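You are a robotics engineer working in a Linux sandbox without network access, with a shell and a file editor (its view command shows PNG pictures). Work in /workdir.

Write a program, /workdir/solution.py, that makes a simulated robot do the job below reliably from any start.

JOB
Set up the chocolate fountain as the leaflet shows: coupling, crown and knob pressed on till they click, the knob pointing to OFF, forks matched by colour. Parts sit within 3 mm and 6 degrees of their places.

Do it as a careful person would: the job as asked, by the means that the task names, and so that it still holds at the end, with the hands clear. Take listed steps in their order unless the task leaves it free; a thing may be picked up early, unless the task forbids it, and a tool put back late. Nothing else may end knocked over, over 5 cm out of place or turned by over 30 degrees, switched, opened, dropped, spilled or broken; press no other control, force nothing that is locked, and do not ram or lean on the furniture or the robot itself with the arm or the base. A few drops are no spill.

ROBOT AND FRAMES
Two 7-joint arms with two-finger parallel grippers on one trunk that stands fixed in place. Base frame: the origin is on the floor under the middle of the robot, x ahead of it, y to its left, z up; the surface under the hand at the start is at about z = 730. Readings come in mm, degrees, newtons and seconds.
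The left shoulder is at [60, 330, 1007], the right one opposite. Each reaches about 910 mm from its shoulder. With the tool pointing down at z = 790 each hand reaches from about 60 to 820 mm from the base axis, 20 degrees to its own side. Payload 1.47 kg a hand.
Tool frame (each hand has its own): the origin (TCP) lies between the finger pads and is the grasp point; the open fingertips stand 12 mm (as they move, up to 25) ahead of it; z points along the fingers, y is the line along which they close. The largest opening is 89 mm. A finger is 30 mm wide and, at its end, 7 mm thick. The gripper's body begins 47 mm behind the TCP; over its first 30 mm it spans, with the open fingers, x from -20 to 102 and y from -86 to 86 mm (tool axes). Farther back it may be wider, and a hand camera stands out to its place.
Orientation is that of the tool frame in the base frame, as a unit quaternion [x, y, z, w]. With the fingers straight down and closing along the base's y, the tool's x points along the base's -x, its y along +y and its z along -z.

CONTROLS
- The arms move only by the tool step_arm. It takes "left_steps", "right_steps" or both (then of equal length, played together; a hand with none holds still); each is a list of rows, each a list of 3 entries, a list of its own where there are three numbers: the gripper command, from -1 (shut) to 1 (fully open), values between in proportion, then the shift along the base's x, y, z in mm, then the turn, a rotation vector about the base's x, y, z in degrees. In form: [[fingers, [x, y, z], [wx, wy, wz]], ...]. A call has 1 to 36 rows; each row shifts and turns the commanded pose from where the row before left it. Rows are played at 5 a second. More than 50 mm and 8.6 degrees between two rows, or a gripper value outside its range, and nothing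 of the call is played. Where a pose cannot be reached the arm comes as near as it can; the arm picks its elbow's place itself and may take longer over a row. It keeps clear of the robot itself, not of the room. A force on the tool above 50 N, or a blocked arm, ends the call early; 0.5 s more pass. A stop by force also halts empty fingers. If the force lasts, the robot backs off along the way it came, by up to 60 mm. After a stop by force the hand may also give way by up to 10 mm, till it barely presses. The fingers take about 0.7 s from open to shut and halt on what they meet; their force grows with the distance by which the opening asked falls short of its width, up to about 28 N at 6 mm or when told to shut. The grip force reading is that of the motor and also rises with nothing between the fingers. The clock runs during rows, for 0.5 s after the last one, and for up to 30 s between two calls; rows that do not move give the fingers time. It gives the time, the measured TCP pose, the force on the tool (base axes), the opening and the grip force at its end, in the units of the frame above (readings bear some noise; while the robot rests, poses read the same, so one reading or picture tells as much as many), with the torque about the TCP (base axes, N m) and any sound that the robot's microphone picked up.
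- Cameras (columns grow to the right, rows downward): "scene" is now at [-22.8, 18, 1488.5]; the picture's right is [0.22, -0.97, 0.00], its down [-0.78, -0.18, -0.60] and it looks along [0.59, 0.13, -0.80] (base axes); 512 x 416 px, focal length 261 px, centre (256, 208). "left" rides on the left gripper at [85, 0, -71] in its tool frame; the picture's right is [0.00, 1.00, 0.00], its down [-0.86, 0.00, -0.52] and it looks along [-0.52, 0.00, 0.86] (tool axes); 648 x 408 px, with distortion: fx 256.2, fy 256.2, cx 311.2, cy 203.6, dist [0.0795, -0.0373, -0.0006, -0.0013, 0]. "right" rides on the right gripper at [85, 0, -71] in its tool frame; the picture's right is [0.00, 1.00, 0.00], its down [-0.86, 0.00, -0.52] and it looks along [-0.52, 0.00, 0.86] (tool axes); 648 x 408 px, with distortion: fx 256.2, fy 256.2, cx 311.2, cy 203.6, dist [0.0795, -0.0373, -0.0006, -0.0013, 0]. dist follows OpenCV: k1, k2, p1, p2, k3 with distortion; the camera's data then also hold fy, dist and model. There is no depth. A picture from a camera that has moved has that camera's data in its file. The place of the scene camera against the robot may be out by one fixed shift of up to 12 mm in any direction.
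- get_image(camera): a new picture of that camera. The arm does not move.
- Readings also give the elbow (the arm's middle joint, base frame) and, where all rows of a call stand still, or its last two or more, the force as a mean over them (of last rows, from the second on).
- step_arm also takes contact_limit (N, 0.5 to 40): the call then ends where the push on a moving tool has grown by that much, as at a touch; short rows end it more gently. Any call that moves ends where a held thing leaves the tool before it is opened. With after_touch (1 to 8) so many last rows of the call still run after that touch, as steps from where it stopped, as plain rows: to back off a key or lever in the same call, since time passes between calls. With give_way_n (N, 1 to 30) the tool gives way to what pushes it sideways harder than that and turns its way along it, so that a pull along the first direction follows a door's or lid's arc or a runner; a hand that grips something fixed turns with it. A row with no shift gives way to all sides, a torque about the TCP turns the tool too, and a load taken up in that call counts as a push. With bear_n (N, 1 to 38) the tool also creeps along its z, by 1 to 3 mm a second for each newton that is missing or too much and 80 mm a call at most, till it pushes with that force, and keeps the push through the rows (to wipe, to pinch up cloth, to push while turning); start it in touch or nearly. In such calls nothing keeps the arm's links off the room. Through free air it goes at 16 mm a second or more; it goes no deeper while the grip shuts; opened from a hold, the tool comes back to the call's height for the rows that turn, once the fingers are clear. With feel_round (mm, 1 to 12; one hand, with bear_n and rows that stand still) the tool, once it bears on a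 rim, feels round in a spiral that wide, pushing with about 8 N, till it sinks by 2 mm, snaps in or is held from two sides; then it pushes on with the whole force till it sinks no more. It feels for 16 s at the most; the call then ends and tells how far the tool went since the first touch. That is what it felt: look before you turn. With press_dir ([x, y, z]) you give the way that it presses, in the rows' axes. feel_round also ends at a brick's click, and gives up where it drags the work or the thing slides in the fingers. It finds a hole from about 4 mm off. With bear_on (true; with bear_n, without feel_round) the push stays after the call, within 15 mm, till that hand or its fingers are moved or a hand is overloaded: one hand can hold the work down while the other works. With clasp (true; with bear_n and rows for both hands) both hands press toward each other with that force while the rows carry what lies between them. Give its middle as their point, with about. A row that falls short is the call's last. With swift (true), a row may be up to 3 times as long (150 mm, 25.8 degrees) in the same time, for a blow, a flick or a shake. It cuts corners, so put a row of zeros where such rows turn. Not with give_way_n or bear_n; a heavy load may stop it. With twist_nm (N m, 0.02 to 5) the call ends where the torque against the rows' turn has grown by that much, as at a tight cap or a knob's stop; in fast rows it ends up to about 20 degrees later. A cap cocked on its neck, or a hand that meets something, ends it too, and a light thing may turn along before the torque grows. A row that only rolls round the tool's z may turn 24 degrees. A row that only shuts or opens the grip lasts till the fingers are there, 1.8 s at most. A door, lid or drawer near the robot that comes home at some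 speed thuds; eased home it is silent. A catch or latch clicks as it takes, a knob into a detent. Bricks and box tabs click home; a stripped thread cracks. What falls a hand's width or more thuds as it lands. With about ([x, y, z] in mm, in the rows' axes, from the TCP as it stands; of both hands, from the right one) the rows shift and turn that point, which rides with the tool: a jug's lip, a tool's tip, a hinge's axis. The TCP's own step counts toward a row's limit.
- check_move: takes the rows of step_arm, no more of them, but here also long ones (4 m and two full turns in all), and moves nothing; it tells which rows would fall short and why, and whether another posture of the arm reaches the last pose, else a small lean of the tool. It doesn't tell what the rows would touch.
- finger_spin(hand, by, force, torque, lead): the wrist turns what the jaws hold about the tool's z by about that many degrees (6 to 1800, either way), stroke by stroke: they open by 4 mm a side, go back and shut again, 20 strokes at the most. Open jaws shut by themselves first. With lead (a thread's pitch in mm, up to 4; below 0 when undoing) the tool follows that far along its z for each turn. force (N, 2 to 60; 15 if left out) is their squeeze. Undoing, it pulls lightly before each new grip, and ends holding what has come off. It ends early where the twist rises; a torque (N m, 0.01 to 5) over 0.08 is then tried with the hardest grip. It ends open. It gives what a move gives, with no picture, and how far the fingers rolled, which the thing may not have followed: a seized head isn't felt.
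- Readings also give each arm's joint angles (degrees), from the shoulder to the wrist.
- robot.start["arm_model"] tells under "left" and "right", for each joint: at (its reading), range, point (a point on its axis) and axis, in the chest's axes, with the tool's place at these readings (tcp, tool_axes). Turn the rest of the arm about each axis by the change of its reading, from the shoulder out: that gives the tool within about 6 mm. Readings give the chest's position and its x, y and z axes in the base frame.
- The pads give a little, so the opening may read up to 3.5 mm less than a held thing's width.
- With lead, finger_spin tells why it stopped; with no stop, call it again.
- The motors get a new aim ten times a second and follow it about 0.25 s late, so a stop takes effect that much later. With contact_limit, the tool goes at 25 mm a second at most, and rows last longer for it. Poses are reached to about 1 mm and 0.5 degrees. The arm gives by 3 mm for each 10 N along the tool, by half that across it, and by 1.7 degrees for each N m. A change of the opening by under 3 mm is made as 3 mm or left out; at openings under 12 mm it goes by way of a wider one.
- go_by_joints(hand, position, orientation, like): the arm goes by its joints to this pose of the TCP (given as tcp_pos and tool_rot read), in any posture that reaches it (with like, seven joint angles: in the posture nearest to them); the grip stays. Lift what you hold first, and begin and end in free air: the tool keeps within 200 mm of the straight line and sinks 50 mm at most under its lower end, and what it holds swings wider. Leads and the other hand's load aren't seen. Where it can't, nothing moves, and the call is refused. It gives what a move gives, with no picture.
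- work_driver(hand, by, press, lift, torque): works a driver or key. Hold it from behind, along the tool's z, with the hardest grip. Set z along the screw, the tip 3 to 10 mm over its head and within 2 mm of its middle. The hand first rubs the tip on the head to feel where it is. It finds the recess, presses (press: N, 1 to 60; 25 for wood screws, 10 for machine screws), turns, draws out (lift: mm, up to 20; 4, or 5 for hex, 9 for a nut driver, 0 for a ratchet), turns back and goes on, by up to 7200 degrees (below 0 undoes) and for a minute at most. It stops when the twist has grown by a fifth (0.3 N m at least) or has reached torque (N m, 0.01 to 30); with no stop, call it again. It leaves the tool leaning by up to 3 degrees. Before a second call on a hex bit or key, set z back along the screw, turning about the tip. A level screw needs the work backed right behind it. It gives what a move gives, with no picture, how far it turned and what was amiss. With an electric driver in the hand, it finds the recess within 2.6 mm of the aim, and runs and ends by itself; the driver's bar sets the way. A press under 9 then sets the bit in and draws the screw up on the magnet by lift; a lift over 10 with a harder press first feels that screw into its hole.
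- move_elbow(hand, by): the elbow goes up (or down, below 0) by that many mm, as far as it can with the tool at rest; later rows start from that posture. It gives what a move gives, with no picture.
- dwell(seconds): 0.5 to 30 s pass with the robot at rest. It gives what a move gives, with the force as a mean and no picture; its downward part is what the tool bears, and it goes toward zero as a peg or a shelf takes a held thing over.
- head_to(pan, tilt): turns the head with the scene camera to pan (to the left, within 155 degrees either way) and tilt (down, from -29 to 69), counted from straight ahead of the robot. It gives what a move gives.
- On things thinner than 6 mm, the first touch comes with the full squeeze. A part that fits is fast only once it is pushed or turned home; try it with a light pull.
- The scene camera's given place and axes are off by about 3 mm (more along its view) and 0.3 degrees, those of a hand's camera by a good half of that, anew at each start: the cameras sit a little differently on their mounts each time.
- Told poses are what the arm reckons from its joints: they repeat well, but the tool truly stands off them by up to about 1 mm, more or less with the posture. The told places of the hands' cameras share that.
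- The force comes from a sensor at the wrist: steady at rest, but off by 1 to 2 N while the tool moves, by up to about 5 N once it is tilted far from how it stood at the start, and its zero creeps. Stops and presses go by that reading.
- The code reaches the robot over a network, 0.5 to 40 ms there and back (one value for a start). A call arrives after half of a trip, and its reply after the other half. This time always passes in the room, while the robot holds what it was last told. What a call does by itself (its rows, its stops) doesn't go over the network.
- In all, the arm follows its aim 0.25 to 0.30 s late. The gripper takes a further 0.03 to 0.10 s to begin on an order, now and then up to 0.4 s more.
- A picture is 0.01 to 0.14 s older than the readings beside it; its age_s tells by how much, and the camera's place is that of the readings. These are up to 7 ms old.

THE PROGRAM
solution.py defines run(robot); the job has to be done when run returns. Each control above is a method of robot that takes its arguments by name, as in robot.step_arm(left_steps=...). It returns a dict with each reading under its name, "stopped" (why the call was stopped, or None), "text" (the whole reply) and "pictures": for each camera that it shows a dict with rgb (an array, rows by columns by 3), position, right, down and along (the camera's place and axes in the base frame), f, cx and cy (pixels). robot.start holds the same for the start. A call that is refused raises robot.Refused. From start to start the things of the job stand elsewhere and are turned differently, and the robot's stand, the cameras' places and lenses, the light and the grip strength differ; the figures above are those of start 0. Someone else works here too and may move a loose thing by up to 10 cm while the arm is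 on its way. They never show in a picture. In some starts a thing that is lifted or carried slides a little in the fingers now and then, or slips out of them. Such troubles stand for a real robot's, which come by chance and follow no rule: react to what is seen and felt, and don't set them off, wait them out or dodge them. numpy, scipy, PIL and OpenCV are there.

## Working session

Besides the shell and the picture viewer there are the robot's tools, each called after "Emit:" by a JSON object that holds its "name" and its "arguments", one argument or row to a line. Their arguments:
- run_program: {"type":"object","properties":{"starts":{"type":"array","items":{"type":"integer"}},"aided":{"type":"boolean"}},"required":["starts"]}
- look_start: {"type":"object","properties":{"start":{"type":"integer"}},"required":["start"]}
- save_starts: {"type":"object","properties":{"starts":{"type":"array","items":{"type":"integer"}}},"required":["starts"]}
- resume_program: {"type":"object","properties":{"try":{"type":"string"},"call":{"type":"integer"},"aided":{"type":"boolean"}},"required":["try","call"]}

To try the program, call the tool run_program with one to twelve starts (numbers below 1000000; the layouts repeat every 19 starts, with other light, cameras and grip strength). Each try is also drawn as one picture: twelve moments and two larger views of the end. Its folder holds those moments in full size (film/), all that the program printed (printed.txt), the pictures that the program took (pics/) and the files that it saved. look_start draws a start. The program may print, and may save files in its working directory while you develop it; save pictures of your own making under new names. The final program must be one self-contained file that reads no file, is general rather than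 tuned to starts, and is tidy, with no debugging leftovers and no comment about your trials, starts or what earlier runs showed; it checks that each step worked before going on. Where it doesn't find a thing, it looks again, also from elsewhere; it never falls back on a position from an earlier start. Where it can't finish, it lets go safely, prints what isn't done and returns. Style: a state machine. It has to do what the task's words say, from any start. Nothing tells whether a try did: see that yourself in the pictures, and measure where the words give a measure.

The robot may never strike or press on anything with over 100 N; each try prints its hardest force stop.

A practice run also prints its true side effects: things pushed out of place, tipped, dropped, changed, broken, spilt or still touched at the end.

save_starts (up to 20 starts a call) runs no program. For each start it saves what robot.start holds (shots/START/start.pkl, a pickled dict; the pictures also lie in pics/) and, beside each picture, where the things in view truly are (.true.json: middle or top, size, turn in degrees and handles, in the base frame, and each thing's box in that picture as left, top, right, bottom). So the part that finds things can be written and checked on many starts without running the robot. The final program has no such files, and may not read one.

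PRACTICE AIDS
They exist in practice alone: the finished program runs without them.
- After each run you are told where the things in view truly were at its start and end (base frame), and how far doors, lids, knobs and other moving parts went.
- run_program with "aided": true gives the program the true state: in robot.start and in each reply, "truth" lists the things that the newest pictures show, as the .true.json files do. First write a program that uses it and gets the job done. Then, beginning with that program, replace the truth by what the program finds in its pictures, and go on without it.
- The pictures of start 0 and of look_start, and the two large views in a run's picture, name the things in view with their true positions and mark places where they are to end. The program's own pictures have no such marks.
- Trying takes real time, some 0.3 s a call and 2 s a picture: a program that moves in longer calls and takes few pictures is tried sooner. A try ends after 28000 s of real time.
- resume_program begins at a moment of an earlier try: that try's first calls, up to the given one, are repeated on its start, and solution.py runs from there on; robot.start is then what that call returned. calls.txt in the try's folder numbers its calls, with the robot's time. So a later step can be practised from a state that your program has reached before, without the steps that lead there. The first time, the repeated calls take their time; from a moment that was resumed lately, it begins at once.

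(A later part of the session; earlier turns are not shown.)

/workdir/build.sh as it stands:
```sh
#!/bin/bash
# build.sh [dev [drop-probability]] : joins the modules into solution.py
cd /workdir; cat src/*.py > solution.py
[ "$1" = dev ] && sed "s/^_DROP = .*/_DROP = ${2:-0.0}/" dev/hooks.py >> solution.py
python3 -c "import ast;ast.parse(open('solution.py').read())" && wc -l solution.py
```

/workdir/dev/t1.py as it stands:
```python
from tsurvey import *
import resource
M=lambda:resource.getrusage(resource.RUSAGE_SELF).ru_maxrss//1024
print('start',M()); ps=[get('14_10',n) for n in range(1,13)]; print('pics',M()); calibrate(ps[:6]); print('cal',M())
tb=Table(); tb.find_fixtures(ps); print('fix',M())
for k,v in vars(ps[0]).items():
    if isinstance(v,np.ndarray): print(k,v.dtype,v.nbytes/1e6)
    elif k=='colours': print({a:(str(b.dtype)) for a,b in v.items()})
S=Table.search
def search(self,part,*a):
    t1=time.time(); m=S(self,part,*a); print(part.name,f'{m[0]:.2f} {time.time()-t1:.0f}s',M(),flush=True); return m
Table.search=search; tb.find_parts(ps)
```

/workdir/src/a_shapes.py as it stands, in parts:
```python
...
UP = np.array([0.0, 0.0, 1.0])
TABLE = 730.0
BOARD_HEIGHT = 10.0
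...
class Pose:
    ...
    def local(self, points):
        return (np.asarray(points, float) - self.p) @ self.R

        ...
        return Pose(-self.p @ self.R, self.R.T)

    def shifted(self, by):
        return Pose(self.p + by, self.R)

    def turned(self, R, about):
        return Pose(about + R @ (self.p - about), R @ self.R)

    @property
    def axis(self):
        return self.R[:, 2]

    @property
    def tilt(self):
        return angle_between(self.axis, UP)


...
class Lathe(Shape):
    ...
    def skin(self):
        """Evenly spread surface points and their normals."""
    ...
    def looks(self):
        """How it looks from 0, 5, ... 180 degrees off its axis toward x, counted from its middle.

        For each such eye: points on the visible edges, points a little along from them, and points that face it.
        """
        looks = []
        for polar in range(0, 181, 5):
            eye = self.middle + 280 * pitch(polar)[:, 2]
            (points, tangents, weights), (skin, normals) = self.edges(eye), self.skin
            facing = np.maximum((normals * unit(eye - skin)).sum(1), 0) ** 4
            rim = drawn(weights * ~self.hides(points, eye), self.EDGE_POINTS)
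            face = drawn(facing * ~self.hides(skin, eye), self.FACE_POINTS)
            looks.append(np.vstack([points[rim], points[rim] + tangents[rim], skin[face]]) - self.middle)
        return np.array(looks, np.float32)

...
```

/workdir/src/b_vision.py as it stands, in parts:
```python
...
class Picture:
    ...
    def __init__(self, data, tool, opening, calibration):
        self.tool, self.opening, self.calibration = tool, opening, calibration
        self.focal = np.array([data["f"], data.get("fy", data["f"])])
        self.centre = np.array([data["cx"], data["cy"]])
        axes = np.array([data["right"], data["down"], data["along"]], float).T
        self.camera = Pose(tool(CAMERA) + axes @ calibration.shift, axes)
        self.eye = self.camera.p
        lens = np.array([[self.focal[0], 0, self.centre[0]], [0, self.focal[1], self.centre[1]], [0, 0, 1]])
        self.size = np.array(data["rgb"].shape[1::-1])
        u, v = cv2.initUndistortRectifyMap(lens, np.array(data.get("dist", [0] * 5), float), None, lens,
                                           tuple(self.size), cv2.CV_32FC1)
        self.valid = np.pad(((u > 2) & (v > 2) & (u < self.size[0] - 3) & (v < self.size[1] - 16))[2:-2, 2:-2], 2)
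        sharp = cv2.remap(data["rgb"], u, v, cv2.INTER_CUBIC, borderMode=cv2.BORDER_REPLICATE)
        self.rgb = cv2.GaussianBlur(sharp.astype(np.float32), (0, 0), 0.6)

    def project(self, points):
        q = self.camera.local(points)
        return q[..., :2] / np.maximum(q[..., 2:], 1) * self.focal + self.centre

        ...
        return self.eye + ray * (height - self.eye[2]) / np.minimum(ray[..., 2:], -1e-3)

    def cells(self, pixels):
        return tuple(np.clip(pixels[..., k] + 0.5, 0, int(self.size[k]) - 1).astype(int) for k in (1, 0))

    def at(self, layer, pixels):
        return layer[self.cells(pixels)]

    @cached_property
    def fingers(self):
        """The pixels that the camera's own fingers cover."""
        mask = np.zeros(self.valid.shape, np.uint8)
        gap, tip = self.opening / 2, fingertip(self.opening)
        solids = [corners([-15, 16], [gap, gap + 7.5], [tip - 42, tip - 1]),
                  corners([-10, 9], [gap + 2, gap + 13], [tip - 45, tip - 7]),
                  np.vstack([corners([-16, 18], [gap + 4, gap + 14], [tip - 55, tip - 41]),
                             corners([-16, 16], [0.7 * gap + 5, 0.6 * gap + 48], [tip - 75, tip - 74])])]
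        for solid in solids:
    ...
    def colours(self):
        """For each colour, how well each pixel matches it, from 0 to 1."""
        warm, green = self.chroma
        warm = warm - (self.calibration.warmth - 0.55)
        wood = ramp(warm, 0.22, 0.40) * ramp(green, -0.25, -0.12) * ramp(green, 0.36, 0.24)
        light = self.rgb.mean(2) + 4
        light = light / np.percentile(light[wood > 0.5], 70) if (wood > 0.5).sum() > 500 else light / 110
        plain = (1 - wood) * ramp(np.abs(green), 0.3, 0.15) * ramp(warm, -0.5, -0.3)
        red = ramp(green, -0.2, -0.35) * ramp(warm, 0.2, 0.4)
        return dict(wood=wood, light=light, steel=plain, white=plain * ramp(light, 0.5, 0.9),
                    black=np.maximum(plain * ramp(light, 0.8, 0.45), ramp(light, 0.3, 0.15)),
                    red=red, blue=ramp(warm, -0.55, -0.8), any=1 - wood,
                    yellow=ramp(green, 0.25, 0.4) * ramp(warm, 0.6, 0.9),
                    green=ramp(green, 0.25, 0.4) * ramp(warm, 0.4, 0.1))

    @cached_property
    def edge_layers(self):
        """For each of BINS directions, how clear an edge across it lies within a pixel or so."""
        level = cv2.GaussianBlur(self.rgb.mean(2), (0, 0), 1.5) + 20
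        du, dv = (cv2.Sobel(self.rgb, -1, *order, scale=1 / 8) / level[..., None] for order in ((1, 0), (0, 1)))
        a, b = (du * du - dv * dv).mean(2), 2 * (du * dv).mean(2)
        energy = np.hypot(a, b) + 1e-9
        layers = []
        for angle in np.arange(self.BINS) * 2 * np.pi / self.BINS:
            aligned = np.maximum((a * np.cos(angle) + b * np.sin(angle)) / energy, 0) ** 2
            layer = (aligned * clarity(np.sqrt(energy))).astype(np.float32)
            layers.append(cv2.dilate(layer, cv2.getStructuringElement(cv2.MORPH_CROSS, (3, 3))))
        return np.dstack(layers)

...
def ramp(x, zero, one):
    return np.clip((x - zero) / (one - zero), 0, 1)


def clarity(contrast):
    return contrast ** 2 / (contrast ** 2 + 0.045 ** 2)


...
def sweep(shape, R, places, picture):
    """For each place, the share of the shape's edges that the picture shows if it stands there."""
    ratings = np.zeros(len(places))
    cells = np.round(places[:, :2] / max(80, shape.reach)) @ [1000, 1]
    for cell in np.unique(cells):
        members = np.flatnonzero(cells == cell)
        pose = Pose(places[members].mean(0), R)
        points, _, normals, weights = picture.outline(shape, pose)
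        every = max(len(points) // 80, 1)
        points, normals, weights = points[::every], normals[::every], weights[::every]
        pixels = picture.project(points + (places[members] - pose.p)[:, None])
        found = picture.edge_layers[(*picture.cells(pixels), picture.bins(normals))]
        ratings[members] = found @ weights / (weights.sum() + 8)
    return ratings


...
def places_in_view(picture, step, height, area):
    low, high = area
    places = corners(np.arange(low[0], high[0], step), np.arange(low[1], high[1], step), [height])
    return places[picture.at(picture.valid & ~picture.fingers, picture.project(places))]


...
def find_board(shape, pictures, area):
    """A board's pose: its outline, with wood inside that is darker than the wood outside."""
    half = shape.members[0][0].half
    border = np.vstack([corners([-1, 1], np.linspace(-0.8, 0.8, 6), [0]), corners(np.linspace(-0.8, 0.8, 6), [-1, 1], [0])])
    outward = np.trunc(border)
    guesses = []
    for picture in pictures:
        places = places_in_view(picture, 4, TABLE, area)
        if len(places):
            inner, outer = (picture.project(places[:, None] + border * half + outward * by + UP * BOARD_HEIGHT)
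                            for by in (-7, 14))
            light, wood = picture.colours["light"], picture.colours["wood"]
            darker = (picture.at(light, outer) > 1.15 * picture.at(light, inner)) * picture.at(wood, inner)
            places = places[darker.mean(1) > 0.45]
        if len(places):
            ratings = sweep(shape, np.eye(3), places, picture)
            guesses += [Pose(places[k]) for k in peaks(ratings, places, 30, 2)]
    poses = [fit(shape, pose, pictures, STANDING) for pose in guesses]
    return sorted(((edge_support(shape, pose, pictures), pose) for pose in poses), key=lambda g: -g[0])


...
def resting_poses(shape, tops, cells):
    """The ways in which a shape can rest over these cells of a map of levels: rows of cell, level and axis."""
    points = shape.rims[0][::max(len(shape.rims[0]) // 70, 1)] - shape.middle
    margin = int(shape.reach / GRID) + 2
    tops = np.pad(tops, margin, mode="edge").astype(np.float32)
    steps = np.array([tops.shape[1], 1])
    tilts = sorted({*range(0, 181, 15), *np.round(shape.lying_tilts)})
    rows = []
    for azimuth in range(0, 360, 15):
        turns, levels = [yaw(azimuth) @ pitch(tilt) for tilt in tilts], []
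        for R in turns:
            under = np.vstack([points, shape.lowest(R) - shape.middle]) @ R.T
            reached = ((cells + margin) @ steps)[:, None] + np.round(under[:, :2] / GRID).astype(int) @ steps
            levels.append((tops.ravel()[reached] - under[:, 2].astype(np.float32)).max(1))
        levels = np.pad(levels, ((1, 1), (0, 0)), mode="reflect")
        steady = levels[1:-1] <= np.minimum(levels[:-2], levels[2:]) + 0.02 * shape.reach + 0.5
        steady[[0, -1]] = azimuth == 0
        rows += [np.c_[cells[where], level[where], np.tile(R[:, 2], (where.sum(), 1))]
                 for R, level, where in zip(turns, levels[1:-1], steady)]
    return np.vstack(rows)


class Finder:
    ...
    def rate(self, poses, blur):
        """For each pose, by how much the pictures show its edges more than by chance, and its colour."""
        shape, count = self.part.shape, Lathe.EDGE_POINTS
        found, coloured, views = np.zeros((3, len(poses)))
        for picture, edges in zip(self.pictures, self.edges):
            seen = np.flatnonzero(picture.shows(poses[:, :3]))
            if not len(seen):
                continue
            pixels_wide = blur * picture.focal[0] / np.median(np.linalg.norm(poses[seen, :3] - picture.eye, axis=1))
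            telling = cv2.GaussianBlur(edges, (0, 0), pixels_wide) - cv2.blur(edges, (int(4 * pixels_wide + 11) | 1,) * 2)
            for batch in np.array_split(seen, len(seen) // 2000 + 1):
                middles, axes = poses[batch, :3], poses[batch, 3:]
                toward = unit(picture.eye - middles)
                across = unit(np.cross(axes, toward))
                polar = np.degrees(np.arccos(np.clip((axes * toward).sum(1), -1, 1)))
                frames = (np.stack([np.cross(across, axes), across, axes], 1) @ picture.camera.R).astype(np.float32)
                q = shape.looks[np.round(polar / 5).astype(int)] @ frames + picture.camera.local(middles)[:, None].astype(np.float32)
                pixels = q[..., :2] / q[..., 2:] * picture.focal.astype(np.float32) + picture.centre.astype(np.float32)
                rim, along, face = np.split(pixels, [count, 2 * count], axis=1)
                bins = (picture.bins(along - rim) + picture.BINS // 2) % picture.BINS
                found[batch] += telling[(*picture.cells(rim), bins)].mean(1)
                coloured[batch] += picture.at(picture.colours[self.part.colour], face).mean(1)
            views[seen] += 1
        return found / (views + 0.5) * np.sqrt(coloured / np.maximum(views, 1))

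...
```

```bash
cd /workdir; python3 - <<'E'
def sub(f,a,b,n=1):
    s=open(f).read(); assert s.count(a)==n,(f,a,s.count(a)); open(f,'w').write(s.replace(a,b))
V='src/b_vision.py'
sub(V,'''    @cached_property
    def chroma(self):''','''    @property
    def chroma(self):''')
sub(V,'''        return dict(wood=wood, light=light, steel=plain, white=plain * ramp(light, 0.5, 0.9),
                    black=np.maximum(plain * ramp(light, 0.8, 0.45), ramp(light, 0.3, 0.15)),
                    red=red, blue=ramp(warm, -0.55, -0.8), any=1 - wood,
                    yellow=ramp(green, 0.25, 0.4) * ramp(warm, 0.6, 0.9),
                    green=ramp(green, 0.25, 0.4) * ramp(warm, 0.4, 0.1))
''','''        layers = dict(wood=wood, light=light, steel=plain, white=plain * ramp(light, 0.5, 0.9),
                      black=np.maximum(plain * ramp(light, 0.8, 0.45), ramp(light, 0.3, 0.15)),
                      red=red, blue=ramp(warm, -0.55, -0.8), any=1 - wood,
                      yellow=ramp(green, 0.25, 0.4) * ramp(warm, 0.6, 0.9),
                      green=ramp(green, 0.25, 0.4) * ramp(warm, 0.4, 0.1))
        return {colour: layer.astype(np.float16) for colour, layer in layers.items()}
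''')
sub(V,'''        return layer[self.cells(pixels)]
''','''        return layer[self.cells(pixels)]

    def share(self, colour, pixels):
        return self.at(self.colours[colour], pixels).astype(np.float32)
''')
s=open(V).read()
import re
s=re.sub(r'picture\.at\(picture\.colours\[([^\]]+)\], ',r'picture.share(\1, ',s)
open(V,'w').write(s)
sub(V,'''            light, wood = picture.colours["light"], picture.colours["wood"]
            darker = (picture.at(light, outer) > 1.15 * picture.at(light, inner)) * picture.at(wood, inner)
''','''            darker = (picture.share("light", outer) > 1.15 * picture.share("light", inner)) * picture.share("wood", inner)
''')
sub(V,'''how clear an edge across it lies within a pixel or so."""''','''how clear an edge across it lies within a pixel or so, from 0 to 255."""''')
sub(V,"layer = (aligned * clarity(np.sqrt(energy))).astype(np.float32)","layer = np.round(255 * aligned * clarity(np.sqrt(energy))).astype(np.uint8)")
sub(V,"ratings[members] = found @ weights / (weights.sum() + 8)","ratings[members] = found @ weights / (weights.sum() + 8) / 255")
sub(V,'''            telling = cv2.GaussianBlur(edges, (0, 0), pixels_wide) - cv2.blur(edges, (int(4 * pixels_wide + 11) | 1,) * 2)
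''','''            near, chance = cv2.GaussianBlur(edges, (0, 0), pixels_wide), cv2.blur(edges, (int(4 * pixels_wide + 11) | 1,) * 2)
            telling = near.astype(np.int16) - chance
''')
E
grep -n "share(" src/b_vision.py | cut -c1-170; cd dev; export OMP_NUM_THREADS=1; timeout 500 python3 -m cProfile -o ../tmp/prof t1.py; python3 -c "
import pstats;pstats.Stats('../tmp/prof').sort_stats('tottime').print_stats(18)" | tail -24 | cut -c1-150
```

```text
60:    def share(self, colour, pixels):
272:        found += facing[seen] @ picture.share(colour, picture.project(pose(points[seen])))
285:        found += picture.share("wood", band)[seen].sum()
290:def fruit_share(pose, pictures):
293:    red = [picture.share("red", picture.project(points))[picture.shows(points)] for picture in pictures]
333:    if part.shape is CUP and (fruit_share(pose, pictures) > 0.3) != (part.name == "raspberries"):
408:            darker = (picture.share("light", outer) > 1.15 * picture.share("light", inner)) * picture.share("wood", inner)
423:        total, views = total + seen * picture.share(layer, pixels), views + seen
482:                coloured[batch] += picture.share(self.part.colour, face).mean(1)
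start 83
pics 168
cal 208
fix 387
focal float64 1.6e-05
centre float64 1.6e-05
eye float64 2.4e-05
size int64 1.6e-05
valid bool 0.264384
rgb float32 3.172608
{'wood': 'float16', 'light': 'float16', 'steel': 'float16', 'white': 'float16', 'black': 'float16', 'red': 'float16', 'blue': 'float16', 'any': 'float16', 'yellow': 'float16', 'green': 'float16'}
fingers bool 0.264384
edge_layers uint8 2.115072
basin 0.68 12s 387
raspberries 0.76 8s 387
marshmallows 0.70 7s 387
large tier 0.55 6s 387
middle tier 0.53 9s 387
small tier 0.45 11s 387
green fork 0.38 2s 387
green fork 0.12 2s 387
blue fork 0.52 1s 387
yellow fork 0.57 2s 387
red fork 0.45 2s 387
knob 0.73 5s 387
auger 0.62 5s 387
crown 0.61 7s 387
tower 0.46 17s 443
coupling 0.48 11s 443
   Ordered by: internal time
   List reduced from 2444 to 18 due to restriction <18>

   ncalls  tottime  percall  cumtime  percall filename:lineno(function)
       64   52.768    0.824   74.405    1.163 /workdir/dev/../src/b_vision.py:460(rate)
   863219   10.626    0.000   10.626    0.000 {method 'reduce' of 'numpy.ufunc' objects}
    59087    7.934    0.000   19.507    0.000 /workdir/dev/../src/a_shapes.py:118(hides)
       16    5.096    0.318    9.017    0.564 /workdir/dev/../src/b_vision.py:431(resting_poses)
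   249256    5.025    0.000    6.545    0.000 /workdir/dev/../src/a_shapes.py:161(distance)
    15543    3.920    0.000    4.366    0.000 /workdir/dev/../src/b_vision.py:124(bins)
    65520    3.795    0.000    5.952    0.000 /workdir/dev/../src/b_vision.py:42(project)
   144796    3.489    0.000    3.522    0.000 /workdir/dev/../src/a_shapes.py:74(local)
   886174    3.299    0.000    3.299    0.000 {method 'astype' of 'numpy.ndarray' objects}
    41649    2.484    0.000    4.552    0.000 /workdir/dev/../src/b_vision.py:57(at)
     9208    2.408    0.000    5.066    0.001 /workdir/dev/../src/b_vision.py:137(nearest_edges)
   171576    1.811    0.000    3.865    0.000 /workdir/dev/../src/b_vision.py:55(<genexpr>)
   160657    1.749    0.000    4.401    0.000 /workdir/dev/../src/a_shapes.py:251(distance)
    12995    1.672    0.000    8.013    0.001 /workdir/dev/../src/a_shapes.py:182(edges)
   254478    1.204    0.000    3.940    0.000 /workdir/dev/../src/a_shapes.py:26(unit)
```

```bash
cd /workdir; python3 - <<'E'
def sub(f,a,b,n=1):
    s=open(f).read(); assert s.count(a)==n,(f,a,s.count(a)); open(f,'w').write(s.replace(a,b))
V='src/b_vision.py'
sub(V,'''                frames = (np.stack([np.cross(across, axes), across, axes], 1) @ picture.camera.R).astype(np.float32)
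                q = shape.looks[np.round(polar / 5).astype(int)] @ frames + picture.camera.local(middles)[:, None].astype(np.float32)
                pixels = q[..., :2] / q[..., 2:] * picture.focal.astype(np.float32) + picture.centre.astype(np.float32)
                rim, along, face = np.split(pixels, [count, 2 * count], axis=1)
''','''                frames = np.dstack([np.cross(across, axes), across, axes, middles - picture.eye])
                q = (picture.lens @ picture.camera.R.T @ frames).astype(np.float32) @ shape.looks[np.round(polar / 5).astype(int)]
                rim, along, face = np.split((q[:, :2] / q[:, 2:]).transpose(0, 2, 1), [count, 2 * count], axis=1)
''')
sub(V,'''        lens = np.array([[self.focal[0], 0, self.centre[0]], [0, self.focal[1], self.centre[1]], [0, 0, 1]])
''','''        self.lens = np.array([[self.focal[0], 0, self.centre[0]], [0, self.focal[1], self.centre[1]], [0, 0, 1]])
''')
sub(V,"cv2.initUndistortRectifyMap(lens, np.array(data.get(\"dist\", [0] * 5), float), None, lens,","cv2.initUndistortRectifyMap(self.lens, np.array(data.get(\"dist\", [0] * 5), float), None, self.lens,")
sub(V,'''        places = places_in_view(picture, 4, TABLE, area)
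        if len(places):
            inner, outer = (picture.project(places[:, None] + border * half + outward * by + UP * BOARD_HEIGHT)
                            for by in (-7, 14))
            darker = (picture.share("light", outer) > 1.15 * picture.share("light", inner)) * picture.share("wood", inner)
            places = places[darker.mean(1) > 0.45]
''','''        places, darker = places_in_view(picture, 4, TABLE, area), 0.0
        for point, out in zip(border * half + UP * BOARD_HEIGHT, outward):
            inner, outer = (picture.project(places + point + out * by) for by in (-7, 14))
            darker += (picture.share("light", outer) > 1.15 * picture.share("light", inner)) * picture.share("wood", inner)
        places = places[darker > 0.45 * len(border)]
''')
sub(V,"np.tile(R[:, 2], (where.sum(), 1))]\n","np.tile(R[:, 2], (where.sum(), 1))].astype(np.float32)\n")
S='src/a_shapes.py'
sub(S,'''            looks.append(np.vstack([points[rim], points[rim] + tangents[rim], skin[face]]) - self.middle)
''','''            rows = np.vstack([points[rim], points[rim] + tangents[rim], skin[face]]) - self.middle
            looks.append(np.vstack([rows.T, np.ones(len(rows))]))
''')
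sub(S,"For each such eye: points on the visible edges, points a little along from them, and points that face it.","For each such eye, as columns: points on the visible edges, points a little along them, and points that face it.")
E
cd dev; export OMP_NUM_THREADS=1; timeout 500 python3 -m cProfile -o ../tmp/prof t1.py | grep -v float; python3 -c "
import pstats;pstats.Stats('../tmp/prof').sort_stats('tottime').print_stats(8)" | grep -v "^$" | cut -c1-150
```

```text
start 83
pics 168
cal 208
fix 282
size int64 1.6e-05
valid bool 0.264384
fingers bool 0.264384
edge_layers uint8 2.115072
basin 0.68 6s 366
raspberries 0.76 5s 366
marshmallows 0.70 5s 366
large tier 0.55 4s 366
middle tier 0.53 8s 366
small tier 0.45 7s 367
green fork 0.38 2s 367
green fork 0.12 2s 367
blue fork 0.52 2s 367
yellow fork 0.57 2s 367
red fork 0.45 2s 367
knob 0.73 4s 367
auger 0.62 5s 367
crown 0.61 6s 367
tower 0.46 11s 423
coupling 0.48 8s 423
Sat Dec 26 12:59:54 2026    ../tmp/prof
         23704154 function calls (23689302 primitive calls) in 99.465 seconds
   Ordered by: internal time
   List reduced from 2444 to 8 due to restriction <8>
   ncalls  tottime  percall  cumtime  percall filename:lineno(function)
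       64   18.730    0.293   41.661    0.651 /workdir/dev/../src/b_vision.py:459(rate)
   863185   10.643    0.000   10.643    0.000 {method 'reduce' of 'numpy.ufunc' objects}
    59087    7.491    0.000   18.364    0.000 /workdir/dev/../src/a_shapes.py:118(hides)
       16    5.305    0.332    9.486    0.593 /workdir/dev/../src/b_vision.py:430(resting_poses)
   249156    5.115    0.000    6.639    0.000 /workdir/dev/../src/a_shapes.py:161(distance)
   867389    3.453    0.000    3.453    0.000 {method 'astype' of 'numpy.ndarray' objects}
    66624    3.375    0.000    5.499    0.000 /workdir/dev/../src/b_vision.py:42(project)
    15543    3.366    0.000    3.841    0.000 /workdir/dev/../src/b_vision.py:124(bins)
```

```bash
cd /workdir; rm -rf runs/014_start{9,11,12,14,17,18}; ./build.sh dev 0.25; df -h /workdir | tail -1; (while sleep 20; do free -m | awk 'NR==2{print $3}'; done > tmp/mem.txt 2>&1 &) 
```

```text
2105 solution.py
/dev/vda        252G  3.0G   79G   4% /
```

Emit:
{"name": "run_program", "arguments": {
  "starts": [9,10,11,12,14,16,17],
  "aided": true
}}

```text
start 9: the program ran to its end; ended at 914 s after 536 calls; force stops 0; side effects: none; picture: runs/015_start9/film.png
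truly, at the start (base frame, mm): fountain base middle [634.0, 168.0, 766.0], turned -97.0 degrees; fountain basin middle [612.0, 440.0, 759.0], turned -90.0 degrees; fountain auger middle [600.0, -240.0, 796.0], turned -90.0 degrees; fountain tower middle [636.0, -327.0, 793.0], turned 180.0 degrees; large tier middle [685.0, -90.0, 753.0], turned -90.0 degrees; middle tier middle [552.0, -80.0, 753.0], turned -90.0 degrees; small tier middle [431.0, -271.0, 749.0], turned 58.0 degrees; cup of raspberries middle [794.0, 549.0, 751.0], turned 33.0 degrees; cup of marshmallows middle [423.0, 451.0, 757.0], turned -133.0 degrees; fondue fork middle [729.0, 442.0, 801.0], turned -90.0 degrees; fondue fork middle [729.0, 554.0, 801.0], turned -90.0 degrees; fondue fork middle [729.0, 386.0, 801.0], turned -90.0 degrees; fondue fork middle [729.0, 498.0, 801.0], turned -90.0 degrees; drive coupling middle [422.0, 23.0, 740.0], turned -141.0 degrees; fountain crown middle [588.0, -165.0, 749.0], turned -90.0 degrees; control knob middle [461.0, -97.0, 749.0], turned 4.0 degrees
truly, at the end (base frame, mm): fountain base middle [634.0, 168.0, 766.0], turned -96.0 degrees; fountain basin middle [657.0, 166.0, 809.0], turned -97.0 degrees; fountain auger middle [657.0, 166.0, 860.0], turned -37.0 degrees; fountain tower middle [658.0, 167.0, 857.0], turned -173.0 degrees; large tier middle [657.0, 166.0, 840.0], turned -86.0 degrees; middle tier middle [658.0, 167.0, 868.0], turned -98.0 degrees; small tier middle [658.0, 167.0, 896.0], turned 51.0 degrees; cup of raspberries middle [608.0, 286.0, 760.0], turned -64.0 degrees; cup of marshmallows middle [582.0, 59.0, 760.0], turned -66.0 degrees; fondue fork middle [681.0, 292.0, 810.0], turned -97.0 degrees; fondue fork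 middle [715.0, 256.0, 811.0], turned -111.0 degrees; fondue fork middle [693.0, 64.0, 811.0], turned -97.0 degrees; fondue fork middle [651.0, 35.0, 810.0], turned -96.0 degrees; fountain crown middle [658.0, 167.0, 921.0], turned 85.0 degrees; control knob middle [564.0, 176.0, 759.0], turned -96.0 degrees; basin board middle [600.0, 470.0, 755.0], turned -90.0 degrees
coupling: the left arm can't get there
auger: injected drop
large tier: injected drop
middle tier: injected drop
small tier: the left arm can't get there
crown: injected drop
The fountain is set up.
END robot 914s real 1955s calls 536 pics 131

start 10: the program ran to its end; ended at 632 s after 375 calls; force stops 0; side effects: none; picture: runs/015_start10/film.png
truly, at the start (base frame, mm): fountain base middle [523.0, 57.0, 766.0], turned -92.0 degrees; fountain basin middle [563.0, 379.0, 759.0], turned 176.0 degrees; fountain auger middle [550.0, -340.0, 796.0], turned -90.0 degrees; fountain tower middle [585.0, -406.0, 793.0], turned 109.0 degrees; large tier middle [635.0, -190.0, 753.0], turned -90.0 degrees; middle tier middle [502.0, -180.0, 753.0], turned -90.0 degrees; small tier middle [456.0, -350.0, 753.0], turned -78.0 degrees; cup of raspberries middle [402.0, 478.0, 761.0], turned -6.0 degrees; cup of marshmallows middle [375.0, 393.0, 757.0], turned 167.0 degrees; fondue fork middle [679.0, 342.0, 801.0], turned -90.0 degrees; fondue fork middle [679.0, 454.0, 801.0], turned -90.0 degrees; fondue fork middle [679.0, 286.0, 801.0], turned -90.0 degrees; fondue fork middle [679.0, 398.0, 801.0], turned -90.0 degrees; drive coupling middle [385.0, -76.0, 740.0], turned 156.0 degrees; fountain crown middle [538.0, -265.0, 749.0], turned -90.0 degrees; control knob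 middle [403.0, -246.0, 749.0], turned 57.0 degrees
truly, at the end (base frame, mm): fountain base middle [522.0, 57.0, 766.0], turned -92.0 degrees; fountain basin middle [545.0, 56.0, 809.0], turned -173.0 degrees; fountain auger middle [545.0, 55.0, 860.0], turned -92.0 degrees; fountain tower middle [546.0, 56.0, 857.0], turned 107.0 degrees; large tier middle [546.0, 56.0, 840.0], turned -92.0 degrees; middle tier middle [397.0, -17.0, 747.0], turned 17.0 degrees; small tier middle [456.0, -350.0, 753.0], turned -78.0 degrees; cup of raspberries middle [402.0, 478.0, 761.0], turned -6.0 degrees; cup of marshmallows middle [375.0, 393.0, 757.0], turned 167.0 degrees; fondue fork middle [679.0, 342.0, 801.0], turned -90.0 degrees; fondue fork middle [679.0, 454.0, 801.0], turned -90.0 degrees; fondue fork middle [679.0, 286.0, 801.0], turned -90.0 degrees; fondue fork middle [679.0, 398.0, 801.0], turned -90.0 degrees; fountain crown middle [538.0, -265.0, 749.0], turned -90.0 degrees; control knob middle [452.0, 59.0, 759.0], turned -91.0 degrees; basin board middle [550.0, 370.0, 755.0], turned -90.0 degrees
knob: injected drop
basin: injected drop
middle tier: injected drop
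middle tier: no grasp leads to its place
middle tier: no grasp leads to its place
middle tier: no grasp leads to its place
middle tier: no grasp leads to its place
middle tier: no grasp leads to its place
middle tier: no grasp leads to its place
middle tier: no grasp leads to its place
middle tier: no grasp leads to its place
Not done: middle tier, small tier, crown, raspberries, marshmallows, green fork, blue fork, yellow fork, red fork
END robot 632s real 1471s calls 375 pics 108

start 11: the program ran to its end; ended at 1025 s after 637 calls; force stops 0; side effects: fo berries broken; picture: runs/015_start11/film.png
truly, at the start (base frame, mm): fountain base middle [561.0, 125.0, 766.0], turned -93.0 degrees; fountain basin middle [612.0, 390.0, 759.0], turned -90.0 degrees; fountain auger middle [600.0, -290.0, 796.0], turned -90.0 degrees; fountain tower middle [785.0, -328.0, 793.0], turned 6.0 degrees; large tier middle [685.0, -140.0, 753.0], turned -90.0 degrees; middle tier middle [552.0, -130.0, 753.0], turned -90.0 degrees; small tier middle [471.0, -284.0, 753.0], turned -25.0 degrees; cup of raspberries middle [715.0, 582.0, 751.0], turned 38.0 degrees; cup of marshmallows middle [543.0, 585.0, 751.0], turned -9.0 degrees; fondue fork middle [729.0, 392.0, 801.0], turned -90.0 degrees; fondue fork middle [729.0, 504.0, 801.0], turned -90.0 degrees; fondue fork middle [729.0, 336.0, 801.0], turned -90.0 degrees; fondue fork middle [729.0, 448.0, 801.0], turned -90.0 degrees; drive coupling middle [408.0, -91.0, 740.0], turned 148.0 degrees; fountain crown middle [588.0, -215.0, 749.0], turned -90.0 degrees; control knob middle [434.0, -177.0, 744.0], turned -123.0 degrees
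truly, at the end (base frame, mm): fountain base middle [561.0, 125.0, 766.0], turned -93.0 degrees; fountain basin middle [584.0, 124.0, 809.0], turned -92.0 degrees; large tier middle [583.0, 123.0, 840.0], turned -78.0 degrees; middle tier middle [583.0, 124.0, 868.0], turned -93.0 degrees; small tier middle [584.0, 123.0, 896.0], turned -28.0 degrees; cup of raspberries middle [-8532.0, 7989.0, -59997.0], turned 42.0 degrees; cup of marshmallows middle [543.0, 585.0, 751.0], turned -9.0 degrees; fountain crown middle [584.0, 124.0, 921.0], turned -92.0 degrees; control knob middle [490.0, 128.0, 759.0], turned -97.0 degrees; basin board middle [600.0, 420.0, 755.0], turned -90.0 degrees
coupling: injected drop
tower: injected drop
raspberries: injected drop
raspberries: it isn't in sight
raspberries: it isn't in sight
raspberries: it isn't in sight
raspberries: it isn't in sight
raspberries: it isn't in sight
raspberries: it isn't in sight
raspberries: it isn't in sight
raspberries: it isn't in sight
Not done: raspberries, marshmallows, green fork, blue fork, yellow fork, red fork
END robot 1025s real 2137s calls 637 pics 191

start 12: the program ran to its end; ended at 1104 s after 594 calls; force stops 0; side effects: none; picture: runs/015_start12/film.png
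truly, at the start (base frame, mm): fountain base middle [569.0, 159.0, 766.0], turned -95.0 degrees; fountain basin middle [576.0, 415.0, 759.0], turned -92.0 degrees; fountain auger middle [550.0, -240.0, 796.0], turned -90.0 degrees; fountain tower middle [825.0, -257.0, 753.0], turned 152.0 degrees; large tier middle [635.0, -90.0, 753.0], turned -90.0 degrees; middle tier middle [502.0, -80.0, 753.0], turned -90.0 degrees; small tier middle [450.0, -307.0, 749.0], turned -143.0 degrees; cup of raspberries middle [618.0, 628.0, 751.0], turned -3.0 degrees; cup of marshmallows middle [445.0, 383.0, 761.0], turned -104.0 degrees; fondue fork middle [679.0, 442.0, 801.0], turned -90.0 degrees; fondue fork middle [679.0, 554.0, 801.0], turned -90.0 degrees; fondue fork middle [679.0, 386.0, 801.0], turned -90.0 degrees; fondue fork middle [679.0, 498.0, 801.0], turned -90.0 degrees; drive coupling middle [396.0, 12.0, 740.0], turned 179.0 degrees; fountain crown middle [538.0, -165.0, 749.0], turned -90.0 degrees; control knob middle [382.0, -83.0, 744.0], turned -49.0 degrees
truly, at the end (base frame, mm): fountain base middle [569.0, 159.0, 766.0], turned -95.0 degrees; fountain basin middle [592.0, 157.0, 809.0], turned -96.0 degrees; large tier middle [591.0, 158.0, 840.0], turned -98.0 degrees; middle tier middle [592.0, 158.0, 868.0], turned -95.0 degrees; small tier middle [592.0, 158.0, 896.0], turned -146.0 degrees; cup of raspberries middle [539.0, 275.0, 760.0], turned -22.0 degrees; cup of marshmallows middle [520.0, 49.0, 760.0], turned -168.0 degrees; fondue fork middle [679.0, 442.0, 801.0], turned -90.0 degrees; fondue fork middle [679.0, 554.0, 801.0], turned -90.0 degrees; fondue fork middle [564.0, 35.0, 755.0], turned 122.0 degrees; fondue fork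 middle [679.0, 498.0, 801.0], turned -90.0 degrees; fountain crown middle [592.0, 158.0, 921.0], turned -95.0 degrees; control knob middle [498.0, 165.0, 759.0], turned -95.0 degrees; basin board middle [550.0, 470.0, 755.0], turned -90.0 degrees; jar of coconut middle [455.0, -750.0, 763.0], turned -96.0 degrees
coupling: injected drop
basin: injected drop
small tier: injected drop
green fork: injected drop
green fork: it doesn't sit at its place
green fork: no grasp leads to its place
green fork: no grasp leads to its place
green fork: no grasp leads to its place
green fork: no grasp leads to its place
green fork: no grasp leads to its place
green fork: no grasp leads to its place
green fork: no grasp leads to its place
Not done: green fork, blue fork, yellow fork, red fork
END robot 1104s real 2182s calls 594 pics 155

start 14: the program ran to its end; ended at 837 s after 493 calls; force stops 0; side effects: none; picture: runs/015_start14/film.png
truly, at the start (base frame, mm): fountain base middle [642.0, 207.0, 766.0], turned -87.0 degrees; fountain basin middle [612.0, 499.0, 759.0], turned -90.0 degrees; fountain auger middle [600.0, -190.0, 796.0], turned -90.0 degrees; fountain tower middle [820.0, -322.0, 753.0], turned 33.0 degrees; large tier middle [685.0, -40.0, 753.0], turned -90.0 degrees; middle tier middle [552.0, -30.0, 753.0], turned -90.0 degrees; small tier middle [618.0, -270.0, 743.0], turned 90.0 degrees; cup of raspberries middle [599.0, 633.0, 761.0], turned 139.0 degrees; cup of marshmallows middle [453.0, 447.0, 761.0], turned -134.0 degrees; fondue fork middle [729.0, 502.0, 801.0], turned -90.0 degrees; fondue fork middle [728.0, 614.0, 801.0], turned -90.0 degrees; fondue fork middle [729.0, 446.0, 801.0], turned -90.0 degrees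; fondue fork middle [728.0, 558.0, 801.0], turned -90.0 degrees; drive coupling middle [460.0, -12.0, 750.0], turned 105.0 degrees; fountain crown middle [624.0, -137.0, 749.0], turned 173.0 degrees; control knob middle [423.0, -64.0, 739.0], turned 180.0 degrees
truly, at the end (base frame, mm): fountain base middle [642.0, 208.0, 766.0], turned -87.0 degrees; fountain basin middle [665.0, 209.0, 809.0], turned -87.0 degrees; fountain auger middle [665.0, 208.0, 860.0], turned -87.0 degrees; fountain tower middle [665.0, 209.0, 857.0], turned 66.0 degrees; large tier middle [665.0, 210.0, 840.0], turned -88.0 degrees; middle tier middle [665.0, 210.0, 868.0], turned -87.0 degrees; small tier middle [665.0, 209.0, 896.0], turned 107.0 degrees; cup of raspberries middle [598.0, 319.0, 760.0], turned 126.0 degrees; cup of marshmallows middle [609.0, 91.0, 760.0], turned -131.0 degrees; fondue fork middle [670.0, 341.0, 811.0], turned -88.0 degrees; fondue fork middle [708.0, 307.0, 811.0], turned -102.0 degrees; fondue fork middle [722.0, 116.0, 811.0], turned -87.0 degrees; fondue fork middle [686.0, 80.0, 810.0], turned -87.0 degrees; fountain crown middle [665.0, 209.0, 921.0], turned 176.0 degrees; control knob middle [572.0, 204.0, 759.0], turned -87.0 degrees; jar of coconut middle [505.0, -700.0, 763.0], turned -96.0 degrees
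red fork: the left arm can't get there
The fountain is set up.
END robot 837s real 1864s calls 493 pics 118

start 16: the program ran to its end; ended at 1293 s after 668 calls; force stops 0; side effects: none; picture: runs/015_start16/film.png
truly, at the start (base frame, mm): fountain base middle [497.0, 160.0, 766.0], turned -95.0 degrees; fountain basin middle [462.0, 440.0, 759.0], turned -90.0 degrees; fountain auger middle [450.0, -240.0, 796.0], turned -90.0 degrees; fountain tower middle [535.0, -307.0, 793.0], turned -37.0 degrees; large tier middle [535.0, -90.0, 753.0], turned -90.0 degrees; middle tier middle [402.0, -80.0, 753.0], turned -90.0 degrees; small tier middle [354.0, -292.0, 750.0], turned 34.0 degrees; cup of raspberries middle [365.0, 622.0, 751.0], turned 22.0 degrees; cup of marshmallows middle [285.0, 434.0, 759.0], turned -117.0 degrees; fondue fork middle [579.0, 442.0, 801.0], turned -90.0 degrees; fondue fork middle [579.0, 554.0, 801.0], turned -90.0 degrees; fondue fork middle [579.0, 386.0, 801.0], turned -90.0 degrees; fondue fork middle [579.0, 498.0, 801.0], turned -90.0 degrees; drive coupling middle [277.0, -34.0, 740.0], turned -133.0 degrees; fountain crown middle [438.0, -165.0, 749.0], turned -90.0 degrees; control knob middle [328.0, -125.0, 749.0], turned -90.0 degrees
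truly, at the end (base frame, mm): fountain base middle [497.0, 160.0, 766.0], turned -95.0 degrees; fountain basin middle [520.0, 158.0, 809.0], turned -95.0 degrees; fountain auger middle [520.0, 158.0, 860.0], turned -91.0 degrees; fountain tower middle [520.0, 159.0, 857.0], turned -44.0 degrees; large tier middle [520.0, 159.0, 840.0], turned -142.0 degrees; middle tier middle [520.0, 159.0, 868.0], turned -95.0 degrees; small tier middle [520.0, 159.0, 896.0], turned 30.0 degrees; cup of raspberries middle [467.0, 276.0, 760.0], turned -28.0 degrees; cup of marshmallows middle [448.0, 50.0, 760.0], turned 173.0 degrees; fondue fork middle [544.0, 286.0, 811.0], turned -95.0 degrees; fondue fork middle [576.0, 251.0, 811.0], turned -125.0 degrees; fondue fork middle [559.0, 58.0, 810.0], turned -95.0 degrees; fondue fork middle [520.0, 28.0, 810.0], turned -95.0 degrees; fountain crown middle [520.0, 159.0, 921.0], turned -95.0 degrees; control knob middle [427.0, 166.0, 759.0], turned -91.0 degrees; basin board middle [450.0, 470.0, 755.0], turned -90.0 degrees
coupling: stopped in row 20 (left hand): the held thing left the tool; the commanded pose is now the measured one
coupling: injected drop
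large tier: injected drop
small tier: the left arm can't get there
small tier: the left arm can't get there
marshmallows: the right arm can't get there
marshmallows: the right arm can't get there
marshmallows: the right arm can't get there
marshmallows: the right arm can't get there
marshmallows: injected drop
marshmallows: the left arm can't get there
marshmallows: the right arm can't get there
The fountain is set up.
END robot 1293s real 2510s calls 668 pics 157

start 17: the program ran to its end; ended at 907 s after 560 calls; force stops 0; side effects: none; picture: runs/015_start17/film.png
truly, at the start (base frame, mm): fountain base middle [512.0, 168.0, 766.0], turned -89.0 degrees; fountain basin middle [562.0, 440.0, 759.0], turned -90.0 degrees; fountain auger middle [550.0, -240.0, 796.0], turned -90.0 degrees; fountain tower middle [739.0, -274.0, 793.0], turned 58.0 degrees; large tier middle [635.0, -90.0, 753.0], turned -90.0 degrees; middle tier middle [502.0, -80.0, 753.0], turned -90.0 degrees; small tier middle [398.0, -197.0, 753.0], turned 94.0 degrees; cup of raspberries middle [420.0, 454.0, 761.0], turned -24.0 degrees; cup of marshmallows middle [575.0, 583.0, 761.0], turned -61.0 degrees; fondue fork middle [679.0, 442.0, 801.0], turned -90.0 degrees; fondue fork middle [679.0, 554.0, 801.0], turned -90.0 degrees; fondue fork middle [679.0, 386.0, 801.0], turned -90.0 degrees; fondue fork middle [679.0, 498.0, 801.0], turned -90.0 degrees; drive coupling middle [371.0, -60.0, 739.0], turned 128.0 degrees; fountain crown middle [607.0, -204.0, 749.0], turned 119.0 degrees; control knob middle [428.0, -125.0, 749.0], turned -90.0 degrees
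truly, at the end (base frame, mm): fountain base middle [512.0, 168.0, 766.0], turned -89.0 degrees; fountain basin middle [535.0, 168.0, 809.0], turned -89.0 degrees; fountain auger middle [535.0, 168.0, 860.0], turned -89.0 degrees; fountain tower middle [535.0, 168.0, 857.0], turned 54.0 degrees; large tier middle [535.0, 169.0, 840.0], turned -89.0 degrees; middle tier middle [535.0, 168.0, 868.0], turned -90.0 degrees; small tier middle [535.0, 168.0, 896.0], turned 86.0 degrees; cup of raspberries middle [471.0, 281.0, 760.0], turned 7.0 degrees; cup of marshmallows middle [475.0, 53.0, 760.0], turned -77.0 degrees; fondue fork middle [542.0, 298.0, 811.0], turned -89.0 degrees; fondue fork middle [582.0, 263.0, 811.0], turned -19.0 degrees; fondue fork middle [588.0, 73.0, 811.0], turned -89.0 degrees; fondue fork middle [546.0, 38.0, 810.0], turned -72.0 degrees; fountain crown middle [535.0, 168.0, 921.0], turned 120.0 degrees; control knob middle [441.0, 167.0, 759.0], turned -89.0 degrees; basin board middle [550.0, 470.0, 755.0], turned -90.0 degrees
small tier: injected drop
yellow fork: injected drop
yellow fork: stopped in row 5 (left hand): the held thing left the tool; the commanded pose is now the measured one
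yellow fork: the left arm can't get there
The fountain is set up.
END robot 907s real 1963s calls 560 pics 139
```

```bash
cd /workdir; sort -n tmp/mem.txt | tail -1; pkill -f "sleep 20"; for s in 11 16; do sed -n 5,24p runs/015_start$s/log.txt | cut -c1-230; done
```

```text
2269
FIND knob [#31 p12 39s real 473s]
   search knob 0.72 [ 434.5 -177.4  744.8] t29.4 err[ 0.5 -0.4  0.8] tt28 4s
   recognise knob 0.72 [ 434.5 -177.4  744.8] t29.4 err[ 0.5 -0.4  0.8] tt28 5s
   [ 434.5 -177.4  744.8] t29.4 err[ 0.5 -0.4  0.8] tt28 plan left c1.9 lean20 az-41>3 short0.0
PICK knob [#41 p16 80s real 524s]
    check_move every row is in reach
   #48 98s step l {'contact_limit': 6} p[ 423.5 -177.9  766.8] F[-1.4 -1.6 -0.1] o40.8 j[30, 44, 37, 110, -106, 51, 107] 
   [ 434.6 -177.3  744.7] t29.3 err[ 0.6 -0.3  0.7] tt28 open 28.9 held [-9.2  0.  22.8] [ 19.3   0.2 -53.9]
CARRY knob [#50 p17 100s real 548s]
   aim held [-9.5  0.  22.8] [ 19.6   0.3 -53.8] [450.8 125.8 788.5] t0.3 err[-0.2 -0.2 -0.5] tt0 base[583.1 124.  730.4] -2.8 err[-0.4  0.1]
   aim held [-9.6 -0.1 22.9] [ 19.8   0.3 -53.8] [490.7 127.7 782.4] t0.1 err[-0.3 -0.3 -0.6] tt1 base[583.1 123.9 730.4] -2.7 err[-0.4 -0. ]
SEAT knob [#56 p19 107s real 563s]
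   #58 112s step l {'contact_limit': 4.0} p[491.6 128.4 784.6] F[-0.3 -0.2  0.1] o28.9 j[-12, 18, 35, 136, -63, 20, 82] ['stopped in row 12 (left hand): TOUCH']
   left 0.4
   #59 113s step l {'contact_limit': 14} p[491.7 128.  784.6] F[ 0.1 -0.1  0.4] o28.9 j[-12, 18, 35, 136, -63, 20, 82] ['stopped in row 6 (left hand): TOUCH']
   #60 117s step l {'contact_limit': 22} p[492.8 128.4 779.2] F[-0.3  0.2 -0.1] o28.3 j[-11, 19, 33, 136, -66, 20, 84] ['heard: snap', 'stopped in row 13 (left hand): TOUCH']
CHECK knob [#62 p19 119s real 580s]
   on_seat 0.70 off[0.5 0.  0.5] t1.2
   goal [490.3 127.9 759.6] t0.1 err[ 0.3 -0.1  0.6] tt0 clicked True State.FIND [([750.0, 768.0], -97.0)]
FIND coupling [#64 p20 121s real 583s]
FIND knob [#32 p12 41s real 490s]
   search knob 0.66 [ 328.5 -124.   749.6] t0.0 err[0.5 1.  0.6] tt0 1s
   recognise knob 0.67 [ 328.5 -124.   749.6] t0.0 err[0.5 1.  0.6] tt0 2s
   [ 328.5 -124.   749.6] t0.0 err[0.5 1.  0.6] tt0 plan left c1.9 lean10 az-45>-49 short0.0
PICK knob [#38 p14 79s real 528s]
    check_move every row is in reach
   #45 100s step l {'contact_limit': 6} p[ 332.  -127.8  772.3] F[ 1.  -0.2 -0.5] o40.4 j[50, 25, 9, 123, -16, 23, 27] 
   [ 328.6 -124.6  749. ] t0.2 err[0.6 0.4 0. ] tt0 open 28.8 held [-8.8  0.  22.3] [ 10.2  -0.2 -56.4]
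CARRY knob [#47 p15 103s real 557s]
   aim held [-9.1  0.  22.4] [ 10.   -0.3 -56.4] [400.3 195.4 789.1] t0.4 err[-0.7  0.4  0.1] tt0 base[518.6 158.  730.1] -4.8 err[-0.8 -0.2]
   aim held [-8.9  0.  22.5] [ 10.   -0.3 -56.4] [425.9 165.2 781.9] t0.2 err[-0.1  0.2 -0.1] tt0 base[519.1 157.9 729.8] -4.9 err[-0.3 -0.2]
SEAT knob [#53 p17 110s real 573s]
   #55 114s step l {'contact_limit': 4.0} p[429.7 162.1 783.7] F[ 0.9 -0.2 -0.4] o28.8 j[24, 5, 0, 150, 14, 16, -40] ['stopped in row 12 (left hand): TOUCH']
   left 1.2
   #56 116s step l {'contact_limit': 14} p[429.9 162.  783.8] F[ 0.4 -0.1  1.1] o28.8 j[25, 5, 0, 150, 14, 16, -39] ['stopped in row 7 (left hand): TOUCH']
   #57 119s step l {'contact_limit': 22} p[430.4 161.  777.7] F[ 2.1 -2.5 -1.4] o28.4 j[24, 7, 1, 150, 16, 15, -41] ['heard: snap', 'stopped in row 14 (left hand): TOUCH']
CHECK knob [#59 p17 121s real 593s]
   on_seat 0.72 off[ 0.1  0.6 -0.3] t1.3
   goal [426.5 165.7 758.4] t0.1 err[-0.5 -0.3 -0.6] tt0 clicked True State.FIND [([750.0, 768.0], -91.0)]
FIND coupling [#62 p18 124s real 598s]
```

```bash
cd /workdir; for s in 9 14 16 17; do echo "== $s"; grep -B7 "can't get there" runs/015_start$s/log.txt | grep -v "aim held\|search\|recognise" | cut -c1-250; done
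```

```text
== 9
   left 0.7
   #54 110s step l {'contact_limit': 14} p[564.9 172.7 784.6] F[-0.2  0.4  1.4] o28.8 j[-46, 45, 60, 120, -36, 34, -48] ['stopped in row 7 (left hand): TOUCH']
   #55 112s step l {'contact_limit': 22} p[564.5 172.7 783.3] F[-0.1  0.1  1.1] o28.8 j[-46, 45, 59, 120, -36, 34, -48] ['heard: snap', 'stopped in row 11 (left hand): TOUCH']
CHECK knob [#57 p17 114s real 567s]
   on_seat 0.66 off[ 0.5 -0.5  0.7] t0.7
   goal [564.3 176.3 759.6] t0.0 err[0.3 0.3 0.6] tt0 clicked True State.FIND [([750.0, 768.0], -96.0)]
FIND coupling [#62 p18 124s real 579s]
>>> coupling: the left arm can't get there
--
   INJECTED DROP of middle tier at [656.3 166.3 932.1]
>>> middle tier: injected drop
CHECK middle tier [#276 p71 477s real 1217s]
   on_seat 0.61 off[0.4 0.2 0.3] t0.5
   goal [655.8 165.3 867.8] t0.1 err[-1.2  0.3 -0.2] tt0 clicked False State.FIND [([855.0, 881.0], -98.0)]
FIND small tier [#278 p72 478s real 1220s]
>>> small tier: the left arm can't get there
== 14
   #460 780s step l {'contact_limit': 4.0} p[665.5 338.5 903.1] F[-0.2 -0.1  0.3] o12.2 j[-19, 16, 16, 123, -28, 9, 27] ['stopped in row 8 (left hand): TOUCH']
   left 49.1
   left 49.1
   #464 791s step l {'contact_limit': 4.0} p[666.2 337.6 853.4] F[ 0.4 -0.5  0.6] o12.2 j[-13, 22, 9, 122, -34, 6, 32] ['stopped in row 36 (left hand): TOUCH']
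   left -0.7
CHECK red fork [#466 p112 793s real 1793s]
>>> red fork: the left arm can't get there
== 16
   #304 528s step r {'contact_limit': 4.0} p[520.8 160.9 911.2] F[-0.4 -0.2 -0.3] o46.0 j[67, 34, -28, 90, 34, 46, -45] 
   #305 531s step r {'contact_limit': 4.0} p[521.2 161.4 898.7] F[-0.2 -0.5  0.6] o46.0 j[67, 34, -27, 90, 34, 45, -46] ['stopped in row 11 (right hand): TOUCH']
   left -0.3
CHECK middle tier [#307 p76 533s real 1329s]
   on_seat 0.70 off[0.6 0.8 0.1] t0.4
   goal [519.7 158.5 868.2] t0.2 err[-0.3 -0.5  0.2] tt0 clicked False State.FIND [([855.0, 881.0], -95.0)]
FIND small tier [#309 p77 535s real 1333s]
>>> small tier: the left arm can't get there
FIND small tier [#314 p77 544s real 1342s]
>>> small tier: the left arm can't get there
--
   #397 682s step l {'contact_limit': 4.0} p[464.1 276.7 780.1] F[ 0.9  0.2 -0.7] o54.4 j[6, 6, 2, 150, 6, 14, -18] ['stopped in row 13 (left hand): TOUCH']
   left -0.1
CHECK raspberries [#399 p99 684s real 1560s]
   on_seat 0.76 off[-0.8 -0.1 -0.4] t0.8
   goal [467.  275.9 757.1] t0.2 err[-0.  -0.1 -2.9] tt0 clicked False State.FIND [([739.0, 782.0], -28.0)]
FIND marshmallows [#401 p100 686s real 1563s]
   #406 699s step r  p[230.4 287.4 869.5] F[-0.6 -1.3 -0.6] o88.8 j[41, 30, 36, 110, -60, 24, 57] ['right hand out of reach, approached as far as the arm can: row 23 (row 23: the arm would meet the other arm; short by 28.0 mm and 2.0 degrees)']
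>>> marshmallows: the right arm can't get there
FIND marshmallows [#407 p100 701s real 1584s]
   [287.7 434.3 756.5] t25.9 err[ 2.7  0.3 -2.5] tt26 plan right c14.4 lean30 az105>116 short0.0
PICK marshmallows [#417 p104 730s real 1646s]
>>> marshmallows: the right arm can't get there
FIND marshmallows [#420 p104 758s real 1676s]
>>> marshmallows: the right arm can't get there
FIND marshmallows [#423 p104 775s real 1705s]
   #426 802s step r  p[231.9 218.9 903.8] F[-0.3 -1.  -1.1] o88.8 j[39, 16, 42, 122, -76, 39, 106] ['right hand out of reach, approached as far as the arm can: row 20 (row 20: the arm would meet the other arm; short by 26.0 mm and 1.0 degrees)']
>>> marshmallows: the right arm can't get there
--
   [377.4 265.1 756.7] t79.9 err[-2.6 -0.9 -0.3] tt80
FIND marshmallows [#475 p116 942s real 1991s]
   [376.8 265.6 757.2] t80.2 err[-3.2 -0.4  0.2] tt80 plan left c7.2 lean70 az3>4 short0.0
PICK marshmallows [#486 p120 961s real 2021s]
>>> marshmallows: the left arm can't get there
--
CARRY marshmallows [#513 p125 1030s real 2108s]
SEAT marshmallows [#519 p127 1039s real 2127s]
   #521 1044s step r {'contact_limit': 4.0} p[435.   56.  782.5] F[-1.1 -1.6 -0.8] o54.8 j[60, 49, 13, 105, -87, 92, 154] ['stopped in row 13 (right hand): TOUCH']
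   left -1.7
CHECK marshmallows [#523 p127 1046s real 2140s]
>>> marshmallows: the right arm can't get there
== 17
   [620.9 339.  741. ] t104.4 err[ 4.9 -5.  -2. ] tt97
FIND yellow fork [#487 p121 787s real 1765s]
   [618.1 342.7 745.2] t101.8 err[ 2.1 -1.3  2.2] tt97 plan left c10.2 lean70 az-63>-45 short0.0
PICK yellow fork [#497 p125 800s real 1784s]
>>> yellow fork: the left arm can't get there
```

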